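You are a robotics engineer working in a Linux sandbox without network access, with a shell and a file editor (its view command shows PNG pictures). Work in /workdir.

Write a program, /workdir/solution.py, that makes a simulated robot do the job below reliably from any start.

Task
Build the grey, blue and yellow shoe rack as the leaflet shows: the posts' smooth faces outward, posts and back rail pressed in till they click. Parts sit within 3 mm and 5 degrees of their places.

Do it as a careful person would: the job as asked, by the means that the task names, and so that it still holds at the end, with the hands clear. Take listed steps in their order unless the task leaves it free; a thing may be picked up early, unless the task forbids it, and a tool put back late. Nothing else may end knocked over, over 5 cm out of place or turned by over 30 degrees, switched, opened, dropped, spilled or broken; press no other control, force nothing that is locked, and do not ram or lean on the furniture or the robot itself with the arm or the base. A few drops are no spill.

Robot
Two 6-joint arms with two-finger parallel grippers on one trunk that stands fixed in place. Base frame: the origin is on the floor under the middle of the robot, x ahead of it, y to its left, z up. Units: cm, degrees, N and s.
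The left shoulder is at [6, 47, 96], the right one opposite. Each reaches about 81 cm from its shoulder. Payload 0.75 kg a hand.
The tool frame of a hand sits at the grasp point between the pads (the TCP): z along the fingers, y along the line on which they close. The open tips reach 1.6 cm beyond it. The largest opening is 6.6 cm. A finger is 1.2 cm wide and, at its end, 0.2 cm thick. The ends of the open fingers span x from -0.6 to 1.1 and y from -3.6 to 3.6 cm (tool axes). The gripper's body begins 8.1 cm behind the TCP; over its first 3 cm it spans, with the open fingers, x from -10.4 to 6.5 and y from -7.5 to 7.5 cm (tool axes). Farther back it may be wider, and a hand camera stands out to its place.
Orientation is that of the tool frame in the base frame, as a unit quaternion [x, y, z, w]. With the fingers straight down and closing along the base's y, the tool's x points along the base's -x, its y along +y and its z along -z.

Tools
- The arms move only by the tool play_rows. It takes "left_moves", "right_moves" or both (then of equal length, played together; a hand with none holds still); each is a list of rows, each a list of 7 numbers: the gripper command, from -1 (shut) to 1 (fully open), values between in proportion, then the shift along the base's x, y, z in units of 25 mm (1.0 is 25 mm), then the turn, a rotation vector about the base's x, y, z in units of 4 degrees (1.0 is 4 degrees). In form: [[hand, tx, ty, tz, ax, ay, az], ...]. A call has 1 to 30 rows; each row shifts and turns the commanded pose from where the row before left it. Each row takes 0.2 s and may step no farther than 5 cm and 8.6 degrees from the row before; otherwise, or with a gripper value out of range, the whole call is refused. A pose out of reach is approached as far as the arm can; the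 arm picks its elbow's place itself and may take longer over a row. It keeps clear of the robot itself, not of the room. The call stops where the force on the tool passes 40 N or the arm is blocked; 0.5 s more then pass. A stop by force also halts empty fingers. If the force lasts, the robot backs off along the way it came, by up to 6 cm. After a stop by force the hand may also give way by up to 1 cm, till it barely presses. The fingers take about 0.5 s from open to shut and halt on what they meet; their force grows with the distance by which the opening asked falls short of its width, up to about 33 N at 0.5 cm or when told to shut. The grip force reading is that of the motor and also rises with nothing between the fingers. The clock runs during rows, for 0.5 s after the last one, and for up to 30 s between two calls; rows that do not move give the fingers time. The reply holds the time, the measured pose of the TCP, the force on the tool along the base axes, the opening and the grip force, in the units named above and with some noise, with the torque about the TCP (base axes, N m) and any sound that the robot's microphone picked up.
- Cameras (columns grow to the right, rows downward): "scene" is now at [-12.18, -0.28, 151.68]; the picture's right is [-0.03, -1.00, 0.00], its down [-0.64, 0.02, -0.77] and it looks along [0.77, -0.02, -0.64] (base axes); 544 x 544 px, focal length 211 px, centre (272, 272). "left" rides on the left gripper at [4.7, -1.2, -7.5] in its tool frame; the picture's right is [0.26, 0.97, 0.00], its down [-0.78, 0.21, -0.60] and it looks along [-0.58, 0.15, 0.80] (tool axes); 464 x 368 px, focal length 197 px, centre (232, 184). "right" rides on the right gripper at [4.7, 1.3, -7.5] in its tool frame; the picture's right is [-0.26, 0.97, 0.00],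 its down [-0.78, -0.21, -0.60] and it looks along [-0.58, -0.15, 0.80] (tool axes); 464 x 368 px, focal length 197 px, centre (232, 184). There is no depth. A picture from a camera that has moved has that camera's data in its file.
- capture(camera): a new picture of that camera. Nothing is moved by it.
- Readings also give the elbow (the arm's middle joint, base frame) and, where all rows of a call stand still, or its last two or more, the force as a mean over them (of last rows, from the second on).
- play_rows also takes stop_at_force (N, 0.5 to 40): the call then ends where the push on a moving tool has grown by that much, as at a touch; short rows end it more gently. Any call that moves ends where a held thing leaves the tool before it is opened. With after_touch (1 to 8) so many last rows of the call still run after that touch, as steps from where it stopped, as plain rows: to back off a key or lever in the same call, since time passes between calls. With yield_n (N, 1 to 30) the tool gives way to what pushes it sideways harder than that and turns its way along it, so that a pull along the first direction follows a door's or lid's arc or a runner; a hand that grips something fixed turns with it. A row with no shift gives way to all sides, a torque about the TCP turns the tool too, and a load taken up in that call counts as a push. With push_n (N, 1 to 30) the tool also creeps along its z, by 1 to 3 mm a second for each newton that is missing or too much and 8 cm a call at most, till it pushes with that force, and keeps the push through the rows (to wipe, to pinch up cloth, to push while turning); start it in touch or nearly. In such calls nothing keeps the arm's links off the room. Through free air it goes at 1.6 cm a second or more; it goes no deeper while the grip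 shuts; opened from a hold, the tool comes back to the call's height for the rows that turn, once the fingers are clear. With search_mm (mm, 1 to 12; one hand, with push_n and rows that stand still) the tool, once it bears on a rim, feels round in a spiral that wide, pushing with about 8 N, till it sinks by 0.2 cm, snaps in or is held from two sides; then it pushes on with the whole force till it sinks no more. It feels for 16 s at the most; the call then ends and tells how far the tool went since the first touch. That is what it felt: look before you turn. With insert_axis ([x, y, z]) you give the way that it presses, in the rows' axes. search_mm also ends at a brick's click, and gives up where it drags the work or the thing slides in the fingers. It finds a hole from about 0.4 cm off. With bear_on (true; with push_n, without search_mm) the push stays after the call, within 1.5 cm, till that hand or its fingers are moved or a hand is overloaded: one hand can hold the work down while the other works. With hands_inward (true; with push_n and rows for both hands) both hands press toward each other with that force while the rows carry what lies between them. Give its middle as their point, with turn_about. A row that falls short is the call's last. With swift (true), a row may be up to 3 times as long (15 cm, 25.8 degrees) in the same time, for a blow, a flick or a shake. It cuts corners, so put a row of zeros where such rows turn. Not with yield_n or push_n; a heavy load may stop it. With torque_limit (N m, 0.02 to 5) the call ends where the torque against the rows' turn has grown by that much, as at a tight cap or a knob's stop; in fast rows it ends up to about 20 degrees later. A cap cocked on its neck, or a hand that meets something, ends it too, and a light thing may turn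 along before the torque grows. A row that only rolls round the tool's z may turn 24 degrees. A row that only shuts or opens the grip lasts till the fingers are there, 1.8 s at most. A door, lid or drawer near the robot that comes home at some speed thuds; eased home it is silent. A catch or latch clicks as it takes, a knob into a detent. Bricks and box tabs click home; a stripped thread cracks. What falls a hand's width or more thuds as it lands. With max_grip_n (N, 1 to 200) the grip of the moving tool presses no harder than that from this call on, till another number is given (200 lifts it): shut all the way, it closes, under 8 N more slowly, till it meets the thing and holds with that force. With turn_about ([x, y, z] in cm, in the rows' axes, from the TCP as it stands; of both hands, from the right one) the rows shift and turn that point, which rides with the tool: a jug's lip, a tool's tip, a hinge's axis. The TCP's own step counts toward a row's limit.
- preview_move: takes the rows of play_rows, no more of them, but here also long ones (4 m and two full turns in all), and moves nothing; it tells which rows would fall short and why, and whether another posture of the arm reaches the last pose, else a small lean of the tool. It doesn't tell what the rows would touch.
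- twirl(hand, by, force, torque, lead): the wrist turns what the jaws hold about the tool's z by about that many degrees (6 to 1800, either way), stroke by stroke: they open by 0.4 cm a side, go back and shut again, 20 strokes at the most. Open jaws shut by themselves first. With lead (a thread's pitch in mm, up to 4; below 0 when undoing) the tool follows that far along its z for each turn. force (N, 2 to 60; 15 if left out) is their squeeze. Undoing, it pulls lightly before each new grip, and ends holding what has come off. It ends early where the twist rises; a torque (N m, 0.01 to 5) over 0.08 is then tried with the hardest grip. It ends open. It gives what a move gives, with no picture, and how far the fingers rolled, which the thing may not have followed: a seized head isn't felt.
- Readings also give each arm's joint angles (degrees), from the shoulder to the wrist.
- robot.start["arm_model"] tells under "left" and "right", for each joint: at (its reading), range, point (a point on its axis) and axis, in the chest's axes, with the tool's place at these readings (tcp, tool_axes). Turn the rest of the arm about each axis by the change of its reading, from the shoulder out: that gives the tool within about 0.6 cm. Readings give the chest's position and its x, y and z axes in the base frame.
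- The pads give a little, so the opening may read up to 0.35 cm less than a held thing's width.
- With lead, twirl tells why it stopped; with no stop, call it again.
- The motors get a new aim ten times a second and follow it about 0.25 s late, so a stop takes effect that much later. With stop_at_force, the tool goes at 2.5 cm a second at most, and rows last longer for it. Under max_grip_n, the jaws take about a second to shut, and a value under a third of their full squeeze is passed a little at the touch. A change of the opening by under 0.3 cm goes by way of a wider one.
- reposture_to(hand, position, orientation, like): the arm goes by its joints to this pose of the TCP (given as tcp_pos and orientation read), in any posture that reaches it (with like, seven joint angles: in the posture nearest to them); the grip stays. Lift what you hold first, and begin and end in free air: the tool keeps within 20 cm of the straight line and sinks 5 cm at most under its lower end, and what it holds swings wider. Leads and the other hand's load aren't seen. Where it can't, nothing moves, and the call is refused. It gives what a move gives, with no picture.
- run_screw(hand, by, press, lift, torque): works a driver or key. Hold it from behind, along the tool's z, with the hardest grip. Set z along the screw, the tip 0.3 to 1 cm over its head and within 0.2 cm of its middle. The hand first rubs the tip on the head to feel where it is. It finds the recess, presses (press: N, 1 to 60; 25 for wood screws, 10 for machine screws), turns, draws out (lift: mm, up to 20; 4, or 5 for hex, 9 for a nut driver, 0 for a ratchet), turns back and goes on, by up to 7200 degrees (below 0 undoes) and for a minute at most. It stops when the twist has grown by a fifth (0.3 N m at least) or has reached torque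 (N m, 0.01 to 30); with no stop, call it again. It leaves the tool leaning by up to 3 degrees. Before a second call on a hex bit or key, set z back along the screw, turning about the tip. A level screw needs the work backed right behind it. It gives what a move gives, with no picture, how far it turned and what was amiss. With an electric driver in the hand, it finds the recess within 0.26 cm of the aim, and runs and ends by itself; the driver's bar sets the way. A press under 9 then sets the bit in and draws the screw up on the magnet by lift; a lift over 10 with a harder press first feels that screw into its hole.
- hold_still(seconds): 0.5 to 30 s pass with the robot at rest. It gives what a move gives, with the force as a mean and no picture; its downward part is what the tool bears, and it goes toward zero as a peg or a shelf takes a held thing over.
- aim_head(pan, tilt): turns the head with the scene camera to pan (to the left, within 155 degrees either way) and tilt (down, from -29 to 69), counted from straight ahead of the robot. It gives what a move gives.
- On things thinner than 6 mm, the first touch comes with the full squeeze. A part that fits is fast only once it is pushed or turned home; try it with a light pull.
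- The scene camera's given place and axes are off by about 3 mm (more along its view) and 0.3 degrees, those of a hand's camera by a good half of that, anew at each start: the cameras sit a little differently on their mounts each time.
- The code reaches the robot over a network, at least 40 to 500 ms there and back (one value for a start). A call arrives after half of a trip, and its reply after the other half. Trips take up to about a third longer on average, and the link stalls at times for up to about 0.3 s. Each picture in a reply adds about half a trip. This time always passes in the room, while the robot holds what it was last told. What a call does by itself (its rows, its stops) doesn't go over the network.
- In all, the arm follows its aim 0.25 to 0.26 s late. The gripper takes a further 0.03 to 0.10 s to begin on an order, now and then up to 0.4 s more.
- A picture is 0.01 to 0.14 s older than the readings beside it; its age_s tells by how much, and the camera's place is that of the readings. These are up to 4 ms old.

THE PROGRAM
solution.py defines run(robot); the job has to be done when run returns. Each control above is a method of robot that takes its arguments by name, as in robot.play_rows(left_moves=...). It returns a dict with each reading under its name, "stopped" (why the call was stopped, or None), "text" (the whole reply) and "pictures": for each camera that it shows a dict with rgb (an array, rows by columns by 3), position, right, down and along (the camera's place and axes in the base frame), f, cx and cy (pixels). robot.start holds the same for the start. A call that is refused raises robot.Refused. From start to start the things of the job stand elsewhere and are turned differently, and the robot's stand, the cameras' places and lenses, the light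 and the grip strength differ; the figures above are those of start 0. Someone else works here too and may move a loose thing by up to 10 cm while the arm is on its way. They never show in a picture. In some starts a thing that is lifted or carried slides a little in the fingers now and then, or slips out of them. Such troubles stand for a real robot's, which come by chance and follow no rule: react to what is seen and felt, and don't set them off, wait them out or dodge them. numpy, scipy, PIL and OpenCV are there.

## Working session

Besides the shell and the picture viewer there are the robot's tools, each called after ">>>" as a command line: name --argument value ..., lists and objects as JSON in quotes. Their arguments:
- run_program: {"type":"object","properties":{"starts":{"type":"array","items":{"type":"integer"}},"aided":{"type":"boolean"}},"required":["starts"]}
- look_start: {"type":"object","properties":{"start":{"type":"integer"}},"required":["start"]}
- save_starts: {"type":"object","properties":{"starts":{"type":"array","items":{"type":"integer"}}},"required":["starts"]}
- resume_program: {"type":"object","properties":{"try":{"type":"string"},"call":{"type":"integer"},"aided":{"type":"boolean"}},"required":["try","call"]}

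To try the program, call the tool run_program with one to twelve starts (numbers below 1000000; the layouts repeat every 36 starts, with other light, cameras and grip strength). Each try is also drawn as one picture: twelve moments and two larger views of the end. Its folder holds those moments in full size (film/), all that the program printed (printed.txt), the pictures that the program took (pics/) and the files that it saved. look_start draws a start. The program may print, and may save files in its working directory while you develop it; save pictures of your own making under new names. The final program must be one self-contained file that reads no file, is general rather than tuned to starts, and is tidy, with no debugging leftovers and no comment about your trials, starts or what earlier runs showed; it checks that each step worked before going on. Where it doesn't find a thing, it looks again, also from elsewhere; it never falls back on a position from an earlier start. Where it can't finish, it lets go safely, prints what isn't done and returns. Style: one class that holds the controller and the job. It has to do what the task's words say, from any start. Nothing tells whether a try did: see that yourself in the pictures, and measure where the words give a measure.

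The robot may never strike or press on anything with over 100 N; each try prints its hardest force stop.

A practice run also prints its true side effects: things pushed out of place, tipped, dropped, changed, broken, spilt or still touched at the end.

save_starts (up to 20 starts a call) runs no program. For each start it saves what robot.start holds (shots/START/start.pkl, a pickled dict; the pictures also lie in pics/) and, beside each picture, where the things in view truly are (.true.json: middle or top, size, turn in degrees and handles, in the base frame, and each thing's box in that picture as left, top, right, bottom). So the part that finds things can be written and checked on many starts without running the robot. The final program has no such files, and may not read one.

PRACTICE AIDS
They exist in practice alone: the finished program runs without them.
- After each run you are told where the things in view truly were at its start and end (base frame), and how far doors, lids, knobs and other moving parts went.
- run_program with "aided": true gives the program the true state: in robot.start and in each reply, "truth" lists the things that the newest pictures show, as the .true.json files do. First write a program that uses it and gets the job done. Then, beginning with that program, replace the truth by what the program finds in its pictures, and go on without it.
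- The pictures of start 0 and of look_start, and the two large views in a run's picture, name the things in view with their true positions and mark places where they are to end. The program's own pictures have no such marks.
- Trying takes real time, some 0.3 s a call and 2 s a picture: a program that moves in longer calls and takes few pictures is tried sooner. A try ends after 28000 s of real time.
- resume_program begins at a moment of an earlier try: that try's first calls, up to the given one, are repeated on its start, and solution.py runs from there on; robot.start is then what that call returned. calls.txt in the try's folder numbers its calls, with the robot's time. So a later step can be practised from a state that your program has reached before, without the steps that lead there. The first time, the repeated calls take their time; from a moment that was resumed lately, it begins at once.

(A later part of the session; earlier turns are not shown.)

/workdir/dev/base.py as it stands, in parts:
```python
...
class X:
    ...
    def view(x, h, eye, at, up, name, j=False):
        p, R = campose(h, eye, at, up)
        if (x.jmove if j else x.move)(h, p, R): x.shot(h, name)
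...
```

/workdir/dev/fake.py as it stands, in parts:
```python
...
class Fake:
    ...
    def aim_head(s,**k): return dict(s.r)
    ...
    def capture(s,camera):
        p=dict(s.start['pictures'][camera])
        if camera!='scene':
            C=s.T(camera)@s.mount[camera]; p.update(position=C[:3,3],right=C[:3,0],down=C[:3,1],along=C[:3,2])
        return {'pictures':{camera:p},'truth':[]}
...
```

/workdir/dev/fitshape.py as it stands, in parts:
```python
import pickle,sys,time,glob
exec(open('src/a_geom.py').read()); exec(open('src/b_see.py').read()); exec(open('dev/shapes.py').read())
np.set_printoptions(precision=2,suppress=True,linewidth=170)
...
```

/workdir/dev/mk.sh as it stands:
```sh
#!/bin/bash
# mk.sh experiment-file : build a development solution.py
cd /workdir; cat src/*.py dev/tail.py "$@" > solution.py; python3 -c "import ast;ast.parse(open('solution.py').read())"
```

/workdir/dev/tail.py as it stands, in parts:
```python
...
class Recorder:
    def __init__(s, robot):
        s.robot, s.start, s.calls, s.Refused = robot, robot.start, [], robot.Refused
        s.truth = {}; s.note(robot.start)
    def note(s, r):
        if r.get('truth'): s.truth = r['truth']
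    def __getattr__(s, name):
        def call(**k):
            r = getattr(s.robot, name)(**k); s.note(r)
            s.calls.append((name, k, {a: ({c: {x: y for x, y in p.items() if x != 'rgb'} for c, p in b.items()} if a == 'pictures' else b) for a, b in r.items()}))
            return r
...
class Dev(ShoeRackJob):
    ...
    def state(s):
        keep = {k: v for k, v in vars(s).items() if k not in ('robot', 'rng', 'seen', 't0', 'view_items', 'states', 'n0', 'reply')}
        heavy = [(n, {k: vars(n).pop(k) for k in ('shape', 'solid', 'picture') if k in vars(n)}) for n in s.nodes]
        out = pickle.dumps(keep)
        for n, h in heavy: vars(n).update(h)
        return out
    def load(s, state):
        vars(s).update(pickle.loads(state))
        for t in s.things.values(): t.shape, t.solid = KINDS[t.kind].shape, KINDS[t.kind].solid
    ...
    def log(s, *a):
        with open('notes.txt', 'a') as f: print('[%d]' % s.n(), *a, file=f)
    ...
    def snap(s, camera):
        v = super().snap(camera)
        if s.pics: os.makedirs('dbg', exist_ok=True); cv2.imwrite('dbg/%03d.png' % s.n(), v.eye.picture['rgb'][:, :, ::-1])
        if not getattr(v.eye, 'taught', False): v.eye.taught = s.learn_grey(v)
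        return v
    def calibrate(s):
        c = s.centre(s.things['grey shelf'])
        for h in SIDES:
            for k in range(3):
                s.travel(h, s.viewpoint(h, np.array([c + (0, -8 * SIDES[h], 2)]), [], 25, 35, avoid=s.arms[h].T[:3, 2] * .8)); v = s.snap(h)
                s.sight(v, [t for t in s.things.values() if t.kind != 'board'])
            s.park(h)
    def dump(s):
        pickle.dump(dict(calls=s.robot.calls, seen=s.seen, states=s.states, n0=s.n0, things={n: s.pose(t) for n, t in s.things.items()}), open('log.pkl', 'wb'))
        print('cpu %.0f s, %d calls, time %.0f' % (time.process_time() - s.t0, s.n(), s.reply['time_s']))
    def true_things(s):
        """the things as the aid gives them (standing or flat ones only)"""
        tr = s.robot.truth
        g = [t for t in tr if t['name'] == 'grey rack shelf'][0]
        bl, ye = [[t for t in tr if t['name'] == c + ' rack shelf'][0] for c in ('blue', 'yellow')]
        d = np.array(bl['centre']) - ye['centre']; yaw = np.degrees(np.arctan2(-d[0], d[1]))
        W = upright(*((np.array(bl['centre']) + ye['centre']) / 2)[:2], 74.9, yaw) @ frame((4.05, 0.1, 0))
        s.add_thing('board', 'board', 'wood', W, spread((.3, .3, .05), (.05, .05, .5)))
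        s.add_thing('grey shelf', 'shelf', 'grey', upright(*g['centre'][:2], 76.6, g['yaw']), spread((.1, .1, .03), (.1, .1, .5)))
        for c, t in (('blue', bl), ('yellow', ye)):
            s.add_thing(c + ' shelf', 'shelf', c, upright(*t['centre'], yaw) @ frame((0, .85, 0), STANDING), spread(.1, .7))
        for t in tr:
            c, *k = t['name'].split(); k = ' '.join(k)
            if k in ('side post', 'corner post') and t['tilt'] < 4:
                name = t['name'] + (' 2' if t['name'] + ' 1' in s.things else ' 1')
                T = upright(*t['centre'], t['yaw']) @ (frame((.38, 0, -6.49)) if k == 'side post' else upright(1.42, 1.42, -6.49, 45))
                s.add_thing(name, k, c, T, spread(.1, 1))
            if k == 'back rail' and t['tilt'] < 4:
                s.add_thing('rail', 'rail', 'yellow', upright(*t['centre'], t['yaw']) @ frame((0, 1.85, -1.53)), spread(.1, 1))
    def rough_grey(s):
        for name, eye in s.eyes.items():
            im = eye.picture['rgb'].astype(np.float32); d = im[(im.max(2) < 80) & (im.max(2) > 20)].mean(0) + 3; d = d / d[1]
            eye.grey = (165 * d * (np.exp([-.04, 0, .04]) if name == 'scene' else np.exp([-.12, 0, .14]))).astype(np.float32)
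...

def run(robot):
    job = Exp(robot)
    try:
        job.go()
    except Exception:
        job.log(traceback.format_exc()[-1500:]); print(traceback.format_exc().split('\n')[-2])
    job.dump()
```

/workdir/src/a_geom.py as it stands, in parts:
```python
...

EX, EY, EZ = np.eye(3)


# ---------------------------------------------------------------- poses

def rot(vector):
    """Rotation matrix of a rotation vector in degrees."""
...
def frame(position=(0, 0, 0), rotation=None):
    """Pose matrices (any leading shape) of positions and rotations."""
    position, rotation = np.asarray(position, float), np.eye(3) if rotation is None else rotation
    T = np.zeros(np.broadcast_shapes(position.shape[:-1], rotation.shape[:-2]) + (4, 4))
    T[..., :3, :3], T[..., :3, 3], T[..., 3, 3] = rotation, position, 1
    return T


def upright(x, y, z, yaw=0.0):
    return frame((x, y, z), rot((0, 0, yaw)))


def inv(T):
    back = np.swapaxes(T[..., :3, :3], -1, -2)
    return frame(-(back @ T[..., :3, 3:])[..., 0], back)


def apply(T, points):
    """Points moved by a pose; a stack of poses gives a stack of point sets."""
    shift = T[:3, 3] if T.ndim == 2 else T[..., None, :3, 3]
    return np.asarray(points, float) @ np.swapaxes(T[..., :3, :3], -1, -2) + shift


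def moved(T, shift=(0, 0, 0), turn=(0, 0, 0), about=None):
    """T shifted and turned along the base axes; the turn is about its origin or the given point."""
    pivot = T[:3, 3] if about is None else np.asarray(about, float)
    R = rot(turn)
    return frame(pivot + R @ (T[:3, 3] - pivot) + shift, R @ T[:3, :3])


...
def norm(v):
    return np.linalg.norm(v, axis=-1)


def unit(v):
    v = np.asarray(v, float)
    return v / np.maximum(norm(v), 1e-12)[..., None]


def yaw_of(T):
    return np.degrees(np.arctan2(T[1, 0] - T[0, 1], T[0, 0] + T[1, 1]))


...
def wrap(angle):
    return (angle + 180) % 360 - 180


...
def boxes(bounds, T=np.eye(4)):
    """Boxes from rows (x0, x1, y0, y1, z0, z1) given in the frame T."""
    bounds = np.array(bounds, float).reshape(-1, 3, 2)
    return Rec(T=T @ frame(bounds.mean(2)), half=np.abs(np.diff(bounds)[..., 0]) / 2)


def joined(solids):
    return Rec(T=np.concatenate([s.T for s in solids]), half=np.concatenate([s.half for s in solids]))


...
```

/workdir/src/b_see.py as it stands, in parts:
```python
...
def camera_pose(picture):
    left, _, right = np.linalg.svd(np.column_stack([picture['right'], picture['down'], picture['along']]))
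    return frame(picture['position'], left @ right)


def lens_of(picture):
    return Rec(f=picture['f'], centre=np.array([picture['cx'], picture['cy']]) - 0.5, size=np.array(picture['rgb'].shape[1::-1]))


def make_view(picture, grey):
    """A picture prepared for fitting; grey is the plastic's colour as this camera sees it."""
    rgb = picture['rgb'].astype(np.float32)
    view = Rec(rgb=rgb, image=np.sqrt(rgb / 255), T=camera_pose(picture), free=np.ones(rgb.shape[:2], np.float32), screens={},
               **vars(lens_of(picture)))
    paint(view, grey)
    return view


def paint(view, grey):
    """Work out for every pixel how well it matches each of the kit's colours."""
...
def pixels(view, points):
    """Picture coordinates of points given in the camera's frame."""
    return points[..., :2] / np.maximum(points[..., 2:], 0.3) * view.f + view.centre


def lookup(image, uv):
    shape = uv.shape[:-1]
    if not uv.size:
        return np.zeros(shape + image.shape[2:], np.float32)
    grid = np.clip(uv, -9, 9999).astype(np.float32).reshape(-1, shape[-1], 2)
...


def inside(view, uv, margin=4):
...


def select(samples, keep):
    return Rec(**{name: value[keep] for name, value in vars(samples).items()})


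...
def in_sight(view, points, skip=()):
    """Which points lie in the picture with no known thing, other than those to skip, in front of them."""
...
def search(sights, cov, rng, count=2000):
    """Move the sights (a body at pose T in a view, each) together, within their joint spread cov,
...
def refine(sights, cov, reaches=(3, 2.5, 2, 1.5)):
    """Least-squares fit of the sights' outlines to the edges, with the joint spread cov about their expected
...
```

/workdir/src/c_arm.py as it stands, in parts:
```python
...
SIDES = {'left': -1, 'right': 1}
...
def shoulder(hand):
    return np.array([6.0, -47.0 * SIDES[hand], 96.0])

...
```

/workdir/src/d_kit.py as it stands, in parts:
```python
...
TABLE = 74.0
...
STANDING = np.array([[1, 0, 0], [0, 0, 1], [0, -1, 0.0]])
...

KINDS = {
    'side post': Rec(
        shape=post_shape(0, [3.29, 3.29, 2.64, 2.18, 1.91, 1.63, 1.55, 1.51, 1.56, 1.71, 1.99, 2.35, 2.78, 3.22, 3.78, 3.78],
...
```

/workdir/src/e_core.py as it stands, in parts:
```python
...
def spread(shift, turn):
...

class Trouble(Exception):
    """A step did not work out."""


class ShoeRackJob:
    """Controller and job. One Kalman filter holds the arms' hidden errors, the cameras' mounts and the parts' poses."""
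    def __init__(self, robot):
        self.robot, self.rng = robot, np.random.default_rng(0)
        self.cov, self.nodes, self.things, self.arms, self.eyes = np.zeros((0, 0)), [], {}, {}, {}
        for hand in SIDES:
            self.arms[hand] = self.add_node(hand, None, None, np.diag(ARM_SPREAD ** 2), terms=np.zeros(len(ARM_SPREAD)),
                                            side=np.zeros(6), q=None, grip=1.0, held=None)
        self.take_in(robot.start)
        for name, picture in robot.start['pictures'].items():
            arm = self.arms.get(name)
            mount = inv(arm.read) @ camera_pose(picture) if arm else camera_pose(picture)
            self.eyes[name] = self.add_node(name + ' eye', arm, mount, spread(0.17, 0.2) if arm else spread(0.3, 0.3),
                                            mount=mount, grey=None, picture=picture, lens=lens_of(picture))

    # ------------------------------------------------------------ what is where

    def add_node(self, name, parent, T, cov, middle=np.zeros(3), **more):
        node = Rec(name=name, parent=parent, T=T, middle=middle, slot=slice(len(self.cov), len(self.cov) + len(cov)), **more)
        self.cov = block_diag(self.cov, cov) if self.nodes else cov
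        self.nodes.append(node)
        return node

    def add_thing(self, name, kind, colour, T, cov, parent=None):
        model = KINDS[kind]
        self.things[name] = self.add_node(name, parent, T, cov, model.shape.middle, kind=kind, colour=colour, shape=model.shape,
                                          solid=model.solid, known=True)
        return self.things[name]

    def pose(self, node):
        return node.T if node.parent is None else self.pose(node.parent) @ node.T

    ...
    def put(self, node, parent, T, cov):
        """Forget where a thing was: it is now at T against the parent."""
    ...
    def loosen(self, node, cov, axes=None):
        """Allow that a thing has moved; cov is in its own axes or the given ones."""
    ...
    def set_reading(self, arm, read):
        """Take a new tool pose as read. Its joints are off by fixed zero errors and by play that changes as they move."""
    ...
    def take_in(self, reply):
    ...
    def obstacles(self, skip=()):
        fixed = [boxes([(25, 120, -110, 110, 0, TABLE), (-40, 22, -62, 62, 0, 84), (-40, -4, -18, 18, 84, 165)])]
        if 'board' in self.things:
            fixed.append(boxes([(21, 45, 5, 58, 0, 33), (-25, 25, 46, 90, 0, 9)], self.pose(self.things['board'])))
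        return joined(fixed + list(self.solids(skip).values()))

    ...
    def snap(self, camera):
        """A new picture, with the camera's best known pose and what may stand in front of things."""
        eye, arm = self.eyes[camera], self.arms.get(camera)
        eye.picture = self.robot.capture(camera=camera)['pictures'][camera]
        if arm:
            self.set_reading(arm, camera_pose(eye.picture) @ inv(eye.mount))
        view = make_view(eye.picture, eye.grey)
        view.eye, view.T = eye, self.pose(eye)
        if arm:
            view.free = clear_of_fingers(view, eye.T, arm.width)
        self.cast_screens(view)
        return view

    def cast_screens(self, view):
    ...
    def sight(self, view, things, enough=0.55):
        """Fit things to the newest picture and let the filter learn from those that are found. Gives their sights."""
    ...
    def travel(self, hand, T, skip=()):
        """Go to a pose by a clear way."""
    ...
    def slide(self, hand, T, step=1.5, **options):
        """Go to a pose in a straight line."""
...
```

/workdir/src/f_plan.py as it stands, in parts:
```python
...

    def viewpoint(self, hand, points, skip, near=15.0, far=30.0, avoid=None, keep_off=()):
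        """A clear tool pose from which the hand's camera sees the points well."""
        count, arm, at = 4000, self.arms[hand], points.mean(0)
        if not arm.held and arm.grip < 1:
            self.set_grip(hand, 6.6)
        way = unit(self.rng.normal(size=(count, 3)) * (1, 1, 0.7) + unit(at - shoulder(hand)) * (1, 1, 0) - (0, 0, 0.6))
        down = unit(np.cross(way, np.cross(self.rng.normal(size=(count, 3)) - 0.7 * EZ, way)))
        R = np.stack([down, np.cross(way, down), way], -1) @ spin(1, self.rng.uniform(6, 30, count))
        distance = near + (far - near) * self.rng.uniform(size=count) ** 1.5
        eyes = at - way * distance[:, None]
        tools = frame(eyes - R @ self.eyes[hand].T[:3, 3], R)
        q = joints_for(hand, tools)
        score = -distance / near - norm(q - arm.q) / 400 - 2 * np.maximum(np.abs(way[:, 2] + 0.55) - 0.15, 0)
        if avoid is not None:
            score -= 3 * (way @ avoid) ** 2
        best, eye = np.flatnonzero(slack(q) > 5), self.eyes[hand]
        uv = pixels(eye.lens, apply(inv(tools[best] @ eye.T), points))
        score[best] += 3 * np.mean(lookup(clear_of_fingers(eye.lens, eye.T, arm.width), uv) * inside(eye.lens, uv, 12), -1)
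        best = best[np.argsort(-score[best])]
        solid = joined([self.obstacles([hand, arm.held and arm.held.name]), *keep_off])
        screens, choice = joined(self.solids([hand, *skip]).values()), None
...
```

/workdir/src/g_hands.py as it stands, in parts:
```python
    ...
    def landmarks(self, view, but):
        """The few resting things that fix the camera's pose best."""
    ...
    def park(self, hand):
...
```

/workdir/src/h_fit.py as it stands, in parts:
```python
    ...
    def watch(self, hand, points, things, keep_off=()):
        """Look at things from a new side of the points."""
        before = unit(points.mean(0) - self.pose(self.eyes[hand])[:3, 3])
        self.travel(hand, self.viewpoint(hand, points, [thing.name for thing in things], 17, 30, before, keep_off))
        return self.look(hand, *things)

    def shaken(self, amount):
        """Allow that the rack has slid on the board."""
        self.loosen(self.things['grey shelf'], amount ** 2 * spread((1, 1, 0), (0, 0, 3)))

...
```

```bash
cd /workdir; cp -r src /tmp/src_bak1; python3 - <<'E'
import re
p='src/b_see.py'; s=open(p).read()
s=s.replace('''def make_view(picture, grey):''','''def guess_grey(picture, bluish):
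    """A first idea of the grey plastic's colour, from the cast on the robot's own dark parts."""
    rgb = picture['rgb'].astype(np.float32)
    cast = rgb[(rgb.max(2) > 20) & (rgb.max(2) < 80)].mean(0) + 3
    return (165 * cast / cast[1] * np.exp([-bluish, 0, bluish])).astype(np.float32)


def make_view(picture, grey):''')
s=s.replace('''def select(samples, keep):''','''def biggest_patch(view, colour, height, low, high):
    """Middle of the largest patch of a colour within bounds on a level plane."""
    x, y = np.meshgrid(np.arange(low[0], high[0], 0.5), np.arange(low[1], high[1], 0.5))
    uv = pixels(view, apply(inv(view.T), np.dstack([x, y, np.full_like(x, height)])))
    mask = (lookup(view.colours[colour], uv) > 0.5) & inside(view, uv)
    mask = cv2.morphologyEx(cv2.morphologyEx(mask.astype(np.uint8), cv2.MORPH_CLOSE, np.ones((3, 3))), cv2.MORPH_OPEN, np.ones((13, 13)))
    count, _, stats, middles = cv2.connectedComponentsWithStats(mask)
    if count < 2:
        raise Trouble(f'no {colour} shelf is to be seen')
    return np.r_[low + 0.5 * middles[1 + stats[1:, 4].argmax()], height]


def select(samples, keep):''')
open(p,'w').write(s)
p='src/e_core.py'; s=open(p).read()
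s=s.replace('''class Trouble(Exception):
    """A step did not work out."""


''','')
open(p,'w').write(s)
p='src/a_geom.py'; s=open(p).read()
s=s.replace('''EX, EY, EZ = np.eye(3)
''','''EX, EY, EZ = np.eye(3)


class Trouble(Exception):
    """A step did not work out."""
''')
open(p,'w').write(s)
p='src/d_kit.py'; s=open(p).read()
s=s.replace('''KINDS = {
''','''# Where the board's holders take the parts.
HOLDERS = {
    **{f'{colour} corner post {k + 1}': upright(x + 0.35, -21.85 - 9 * k, 1.71, -45) for colour, x in (('grey', -10.5), ('blue', 0.5)) for k in (0, 1)},
    **{f'{colour} side post {k + 1}': upright(x, 21 + 9 * k, 1.71, -90) for colour, x in (('grey', -10.5), ('blue', 0.5)) for k in (0, 1)},
    'blue shelf': frame((-4, 41.35, 13.1), STANDING), 'yellow shelf': frame((-4, -39.65, 13.1), STANDING),
    'yellow rail': upright(12.0, -26.5, 1.47, -90)}

KINDS = {
''')
open(p,'w').write(s)
p='src/f_plan.py'; s=open(p).read()
s=s.replace("def viewpoint(self, hand, points, skip, near=15.0, far=30.0, avoid=None, keep_off=()):","def viewpoint(self, hand, points, skip, near=15.0, far=30.0, avoid=None, keep_off=(), steep=0.55):")
s=s.replace("unit(at - shoulder(hand)) * (1, 1, 0) - (0, 0, 0.6))","unit(at - shoulder(hand)) * (1, 1, 0) - 2 * steep ** 2 * EZ)")
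s=s.replace("np.abs(way[:, 2] + 0.55)","np.abs(way[:, 2] + steep)")
open(p,'w').write(s)
E
cat > src/i_survey.py <<'E'

    # ------------------------------------------------------------ finding things

    def fit(self, views, thing, T, cov):
        """Fit a thing to several pictures at once, near a pose. Gives the pose, and how well it explains them."""
        pivot = apply(T, thing.middle)
        sights = [Rec(view=view, body=thing, T=T, expected=T, pivot=pivot) for view in views]
        cov = np.kron(np.ones((len(views), len(views))), cov) + np.kron(np.eye(len(views)), spread(0.05, 0.1))
        search(sights, cov, self.rng)
        refine(sights, cov)
        counts = np.array([s.count for s in sights])
        return Rec(T=sights[counts.argmax()].T, count=counts.sum(), support=counts @ [s.support for s in sights] / max(counts.sum(), 1),
                   holes=sum(s.holes for s in sights), sights=sights)

    def learn_grey(self, view, T):
        """Take the camera's idea of grey from the top of the grey shelf at pose T."""
        points = apply(T, [(x, y, 0) for x in range(-7, 8) for y in range(-7, 8)])
        points = points[in_sight(view, points, ['grey shelf'])]
        if len(points) > 40:
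            view.eye.grey = np.median(lookup(view.rgb, pixels(view, apply(inv(view.T), points))), 0)
            paint(view, view.eye.grey)

    def find_board(self, view):
        """The board is found by the two shelves that stand at its ends, and the grey shelf on it."""
        board, base = self.things['board'], self.things['grey shelf']
        blue, yellow = (biggest_patch(view, colour, TABLE + 14, (20, -80), (85, 80)) for colour in ('blue', 'yellow'))
        yaw = np.degrees(np.arctan2(yellow[0] - blue[0], blue[1] - yellow[1]))
        self.put(board, None, upright(*(blue + yellow)[:2] / 2, TABLE + 0.9, yaw) @ frame((4, 0, 0)), spread((2.5, 2.5, 0.05), (0.05, 0.05, 3)))
        standing = [board, self.things['blue shelf'], self.things['yellow shelf']]
        if min(s.support for s in self.sight(view, standing)) < 0.55:
            raise Trouble('the board is not to be seen')
        for thing in standing:
            thing.known = True
        middle = biggest_patch(view, 'grey', TABLE + 2.6, board.T[:2, 3] - (17, 22), board.T[:2, 3] + (17, 22))
        self.cast_screens(view)
        self.learn_grey(view, frame(middle))
        fits = [self.fit([view], base, upright(*middle, yaw), spread((1.5, 1.5, 0.03), (0.03, 0.03, 7))) for yaw in range(0, 180, 15)]
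        best = max(fits, key=lambda fit: fit.support)
        if best.support < 0.55:
            raise Trouble('the grey shelf is not to be seen')
        self.put(base, None, best.T, spread((0.4, 0.4, 0.05), (0.05, 0.05, 1.5)))
        base.known = True
        self.orient_base([view])

    def orient_base(self, views):
        """Tell the grey shelf's back from its other sides by the holes."""
        base = self.things['grey shelf']
        fits = [self.fit(views, base, base.T @ upright(0, 0, 0, yaw), spread((0.3, 0.3, 0.05), (0.05, 0.05, 1))) for yaw in (0, 90, 180, 270)]
        self.log('orient', *['%.2f/%.2f' % (fit.support, fit.holes[0] / max(fit.holes[1], 1)) for fit in fits])
        best = max(fits, key=lambda fit: fit.support + fit.holes[0] / max(fit.holes[1], 1))
        if best is not fits[0]:
            self.put(base, None, best.T, spread((0.3, 0.3, 0.05), (0.05, 0.05, 1)))
E
cat > /tmp/a.py <<'E'
import json,glob
def blank(start):
    f=Fake(0); f.start=start; j=Dev(f); j.pics=False
    j.log=lambda *a: print('   ',*a)
    for name,e in j.eyes.items(): e.grey=guess_grey(e.picture,.04 if name=='scene' else .13)
    b=j.add_thing('board','board','wood',np.eye(4),spread(1,1)); j.add_thing('grey shelf','shelf','grey',np.eye(4),spread(1,1))
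    for name,T in HOLDERS.items():
        c,*k=name.rstrip('12 ').split(); j.add_thing(name,' '.join(k),c,T,spread(.1,.7),b)
    for t in j.things.values(): t.known=False
    return j
def test(tag,start,pic,tr):
    j=blank(start); e=j.eyes['scene']; e.T=camera_pose(pic); e.grey=guess_grey(pic,.04)
    v=make_view(pic,e.grey); v.eye=e; j.cast_screens(v); t0=time.time()
    try: j.find_board(v)
    except Trouble as x: print(tag,'FAIL',x); return
    b=[x for x in tr if x['name']=='rack parts board'][0]; g=[x for x in tr if x['name']=='grey rack shelf'][0]
    W,S=j.things['board'].T,j.things['grey shelf'].T
    print(tag,W[:2,3]-b['centre'][:2],'%.1f'%wrap(yaw_of(W)-b['yaw']-90),S[:2,3]-g['centre'][:2],'%.1f'%wrap(yaw_of(S)-g['yaw']),'%.1fs'%(time.time()-t0))
for d in sorted(glob.glob('/workdir/runs/013_*')):
    n=int(d.split('start')[1]); L=pickle.load(open(d+'/log.pkl','rb')); st=pickle.load(open(f'/workdir/shots/{n}/start.pkl','rb'))
    for h in SIDES: st[h+'_tcp_pos']=[26,-40*SIDES[h],116]
    test(n,st,L[0][2]['pictures']['scene'],json.load(open(f'/workdir/shots/{n}/pics/000_scene.true.json'))['things'])
E
dev/mk.sh dev/x8.py; OMP_NUM_THREADS=1 python3 dev/plan.py "exec(open('/tmp/a.py').read(),globals())"
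```

```text
Traceback (most recent call last):
  File "/workdir/dev/plan.py", line 41, in <module>
    t=time.time(); exec(sys.argv[1]); print(time.time()-t)
                   ~~~~^^^^^^^^^^^^^
  File "<string>", line 1, in <module>
  File "<string>", line 22, in <module>
  File "<string>", line 14, in test
  File "solution.py", line 1414, in find_board
    self.learn_grey(view, frame(middle))
    ~~~~~~~~~~~~~~~^^^^^^^^^^^^^^^^^^^^^
TypeError: Dev.learn_grey() takes 2 positional arguments but 3 were given
```

```bash
cd /workdir; python3 - <<'E'
p='dev/tail.py'; s=open(p).read()
a=s.index("    def rough_grey(s):"); b=s.index("def run(robot):")
s=s[:a]+"\n\n"+s[b:]
s=s.replace("        if not getattr(v.eye, 'taught', False): v.eye.taught = s.learn_grey(v)\n","")
a=s.index("    def calibrate(s):"); b=s.index("    def dump(s):")
s=s[:a]+s[b:]
open(p,'w').write(s)
p='dev/plan.py'; s=open(p).read()
s=s.replace("t=time.time(); exec(sys.argv[1]); print(time.time()-t)","t_=time.time(); exec(sys.argv[1]); print('%.1f s'%(time.time()-t_))")
open(p,'w').write(s)
E
dev/mk.sh dev/x8.py; OMP_NUM_THREADS=1 python3 dev/plan.py "exec(open('/tmp/a.py').read(),globals())"
```

```text
    orient 0.71/0.11 0.57/0.50 0.95/0.89 0.62/0.35
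0 [ 0.22 -0.35] 0.2 [ 0.21 -0.22] -0.1 0.6s
    orient 0.98/0.97 0.66/0.24 0.80/0.32 0.66/0.15
1 [0.7  0.53] 0.3 [0.69 0.53] -0.1 0.5s
    orient 0.96/0.97 0.63/0.33 0.76/0.30 0.69/0.41
10 [ 0.25 -1.15] -0.4 [ 0.3  -1.09] -0.3 0.4s
    orient 0.96/0.90 0.50/0.27 0.81/0.46 0.46/0.16
11 [ 0.67 -0.21] 0.3 [ 0.79 -0.23] -0.2 0.5s
    orient 0.73/0.17 0.62/0.36 0.99/0.98 0.63/0.33
2 [0.29 0.19] -0.1 [0.39 0.34] -0.1 0.5s
    orient 0.98/0.93 0.61/0.30 0.80/0.33 0.61/0.34
3 [-0.16 -0.29] 0.0 [-0.15 -0.36] -0.5 0.5s
    orient 0.72/0.17 0.64/0.38 0.97/0.93 0.65/0.38
34 [ 0.03 -0.4 ] -0.6 [ 0.08 -0.41] -0.3 0.6s
    orient 0.78/0.35 0.67/0.43 0.99/1.00 0.69/0.40
4 [ 0.77 -0.44] -0.5 [ 0.79 -0.39] -0.1 0.4s
    orient 0.72/0.13 0.61/0.32 0.99/0.95 0.61/0.31
5 [0.21 0.23] 0.2 [0.3  0.27] 0.3 0.6s
    orient 0.74/0.23 0.62/0.34 0.96/0.91 0.63/0.34
7 [-0.87  0.24] -0.1 [-0.92  0.27] -0.2 0.5s
    orient 0.71/0.24 0.59/0.23 0.88/0.78 0.61/0.34
8 [-0.05  0.32] 0.0 [0.06 0.39] 0.2 0.5s
    orient 0.99/0.97 0.50/0.22 0.81/0.43 0.48/0.18
9 [ 0.47 -0.02] -0.5 [ 0.54 -0.01] 0.1 0.4s
7.7 s
```

```bash
cd /workdir; python3 - <<'E'
p='src/e_core.py'; s=open(p).read()
old=s[s.index("        for name, picture in robot.start['pictures'].items():"):s.index("    # ------------------------------------------------------------ what is where")]
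new='''        for name, picture in robot.start['pictures'].items():
            arm = self.arms.get(name)
            mount = inv(arm.read) @ camera_pose(picture) if arm else camera_pose(picture)
            self.eyes[name] = self.add_node(name + ' eye', arm, mount, spread(0.17, 0.2) if arm else spread(0.3, 0.3), mount=mount,
                                            grey=guess_grey(picture, 0.13 if arm else 0.04), lens=lens_of(picture))
        self.board = self.add_thing('board', 'board', 'wood', np.eye(4), None)
        self.base = self.add_thing('grey shelf', 'shelf', 'grey', np.eye(4), None)
        for name, T in HOLDERS.items():
            colour, kind = name.rstrip(' 12').split(' ', 1)
            self.add_thing(name, kind, colour, T, self.board)
        # Nothing that is yet to be found stands higher than this.
        self.unseen = TABLE + 28

'''
s=s.replace(old,new)
old=s[s.index("    def add_thing("):s.index("    def pose(self, node):")]
new='''    def add_thing(self, name, kind, colour, T, parent):
        model = KINDS[kind]
        self.things[name] = self.add_node(name, parent, T, spread(0.1, 0.7), model.shape.middle, kind=kind, colour=colour,
                                          shape=model.shape, solid=model.solid, known=False, fitted=False)
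        return self.things[name]

'''
s=s.replace(old,new)
old=s[s.index("        fixed = [boxes([(25, 120"):s.index("        return joined(fixed + list")]
new='''        fixed = [boxes([(25, 120, -110, 110, 0, self.unseen), (-40, 22, -62, 62, 0, 84), (-40, -4, -18, 18, 84, 165)])]
        if self.board.known:
            fixed.append(boxes([(21, 45, 5, 58, 0, 33), (-25, 25, 46, 90, 0, 9)], self.board.T))
'''
s=s.replace(old,new)
s=s.replace('''        eye.picture = self.robot.capture(camera=camera)['pictures'][camera]
        if arm:
            self.set_reading(arm, camera_pose(eye.picture) @ inv(eye.mount))
        view = make_view(eye.picture, eye.grey)
''','''        picture = self.robot.capture(camera=camera)['pictures'][camera]
        if arm:
            self.set_reading(arm, camera_pose(picture) @ inv(eye.mount))
        else:
            eye.T, eye.mount = camera_pose(picture) @ inv(eye.mount) @ eye.T, camera_pose(picture)
        view = make_view(picture, eye.grey)
''')
s=s.replace("self.loosen(self.things['grey shelf']","self.loosen(self.base")
open(p,'w').write(s)
for p in ('src/f_plan.py','src/h_fit.py','src/i_survey.py'):
    s=open(p).read()
    s=s.replace("self.pose(self.things['board'])","self.board.T").replace("self.things['grey shelf']","self.base").replace("self.things['board']","self.board")
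    s=s.replace("board, base = self.board, self.base\n        blue","board, base = self.board, self.base\n        blue")
    open(p,'w').write(s)
p='dev/tail.py'; s=open(p).read()
s=s.replace("v.eye.picture['rgb'][:, :, ::-1]","v.rgb[:, :, ::-1].astype(np.uint8)")
a=s.index("    def true_things(s):"); b=s.index("def run(robot):")
s=s[:a]+'''    def keep(s, views, name='views.pkl'):
        out = [dict(rgb=v.rgb.astype(np.uint8), free=v.free > .5, eye=v.eye.name.split()[0], **{k: getattr(v, k) for k in ('T', 'f', 'centre', 'size', 'screens')}) for v in views]
        pickle.dump(dict(views=out, state=s.state(), truth=s.robot.alltruth), open(name, 'wb'))


'''+s[b:]
s=s.replace("s.truth = {}; s.note(robot.start)","s.truth = {}; s.alltruth = []; s.note(robot.start)")
s=s.replace("        if r.get('truth'): s.truth = r['truth']\n","""        if r.get('truth'):
            s.truth = r['truth']
            for t in s.truth:
                if 'centre' in t and not any(t['name'] == u['name'] and norm(np.subtract(t['centre'], u['centre'])) < .3 for u in s.alltruth): s.alltruth.append(t)
""")
open(p,'w').write(s)
E
cat >> src/i_survey.py <<'E'

    def view_of(self, hand, spot, near=26.0, far=36.0, steep=0.8):
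        """A hand's picture of the table round a spot, from a new side, with the camera's pose fixed by known things."""
        points = spot + np.array([(x, y, 0) for x in (-10, 0, 10) for y in (-10, 0, 10)]) * near / 26
        before = unit(spot - self.pose(self.eyes[hand])[:3, 3])
        self.travel(hand, self.viewpoint(hand, points, ['grey shelf'], near, far, 0.7 * before, steep=steep))
        view = self.snap(hand)
        if not view.eye.taught:
            self.learn_grey(view, self.base.T)
        self.sight(view, self.landmarks(view, []) + [self.board])
        self.cast_screens(view)
        return view

    def overview(self):
        """Move the arms out of the head's view and find the board."""
        for hand, arm in self.arms.items():
            self.slide(hand, moved(arm.T, max(111 - arm.T[2, 3], 1) * EZ), 3)
        for hand in SIDES:
            self.park(hand)
        for pan, tilt in ((0, 50), (12, 42), (-12, 58)):
            self.take_in(self.robot.aim_head(pan=pan, tilt=tilt))
            try:
                view = self.snap('scene')
                self.find_board(view)
                return view
            except Trouble as trouble:
                last = trouble
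        raise last

    def survey(self):
        views = [self.overview()]
        self.unseen = TABLE + 17
        spots = {'left': ((-4, 4), (-4, 22), (-4, -10)), 'right': ((-4, -4), (-6, -26), (-6, -26), (18, -25), (0, -54))}
        for hand in SIDES:
            views += [self.view_of(hand, apply(self.board.T, (x, y, 2))) for x, y in spots[hand]]
            self.park(hand)
        self.cast_screens(views[0])
        self.orient_base(views)
        return views
E
python3 - <<'E'
p='/workdir/src/i_survey.py'; s=open(p).read()
s=s.replace("            paint(view, view.eye.grey)\n","            view.eye.taught = True\n            paint(view, view.eye.grey)\n")
s=s.replace("        self.cast_screens(views[0])\n","        views[0].T = self.pose(views[0].eye)\n")
open(p,'w').write(s)
p='/workdir/src/e_core.py'; s=open(p).read()
s=s.replace("lens=lens_of(picture))\n        self.board","taught=False, lens=lens_of(picture))\n        self.board")
open(p,'w').write(s)
E
cat > dev/x9.py <<'E'
class Exp(Dev):
    def go(s):
        views = s.survey(); s.keep(views)
        for t in list(s.robot.alltruth):
            if ('post' in t['name'] and t['tilt'] > 3) or 'rail' in t['name']:
                for k in range(2):
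                    try: views.append(s.view_of('right', np.array(t['centre']), 20, 28))
                    except Trouble as e: s.log(e)
        s.keep(views)
E
dev/mk.sh dev/x9.py; OMP_NUM_THREADS=1 python3 dev/fake.py 10; tail -5 /tmp/fake/notes.txt
```

```text
cpu 5 s, 36 calls, time 60
[81] turned 0.110337188337013 [ 1.03 -0.67  0.  ] [([48.5, 9.1, 75.7], -91.0)]
[6] orient 0.89/0.87 0.55/0.13 0.73/0.39 0.63/0.38
[24] orient 0.23/0.21 0.19/0.21 0.19/0.12 0.18/0.14
[36] no viewpoint for the right camera
[36] no viewpoint for the right camera
```

```bash
cd /workdir; python3 - <<'E'
p='src/f_plan.py'; s=open(p).read()
s=s.replace("def viewpoint(self, hand, points, skip, near=15.0, far=30.0, avoid=None, keep_off=(), steep=0.55):","def viewpoint(self, hand, points, skip, near, avoid=None, keep_off=(), steep=0.55):")
s=s.replace("distance = near + (far - near) * self.rng.uniform(size=count) ** 1.5","distance = near + 28 * self.rng.uniform(size=count) ** 2.5")
s=s.replace("count, arm, at = 4000,","count, arm, at = 5000,")
open(p,'w').write(s)
p='src/h_fit.py'; s=open(p).read()
s=s.replace("17, 30, before","17, before")
open(p,'w').write(s)
p='src/i_survey.py'; s=open(p).read()
s=s.replace("near=26.0, far=36.0, steep","near=26.0, steep").replace("near, far, 0.7","near, 0.7")
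open(p,'w').write(s)
E
sed -i 's/20, 28))/20))/' dev/x9.py; dev/mk.sh dev/x9.py; OMP_NUM_THREADS=1 python3 dev/fake.py 10; tail -2 /tmp/fake/notes.txt
```

```text
cpu 7 s, 42 calls, time 80
[6] orient 0.89/0.87 0.55/0.13 0.73/0.39 0.63/0.38
[26] orient 0.21/0.12 0.17/0.10 0.19/0.12 0.17/0.13
```

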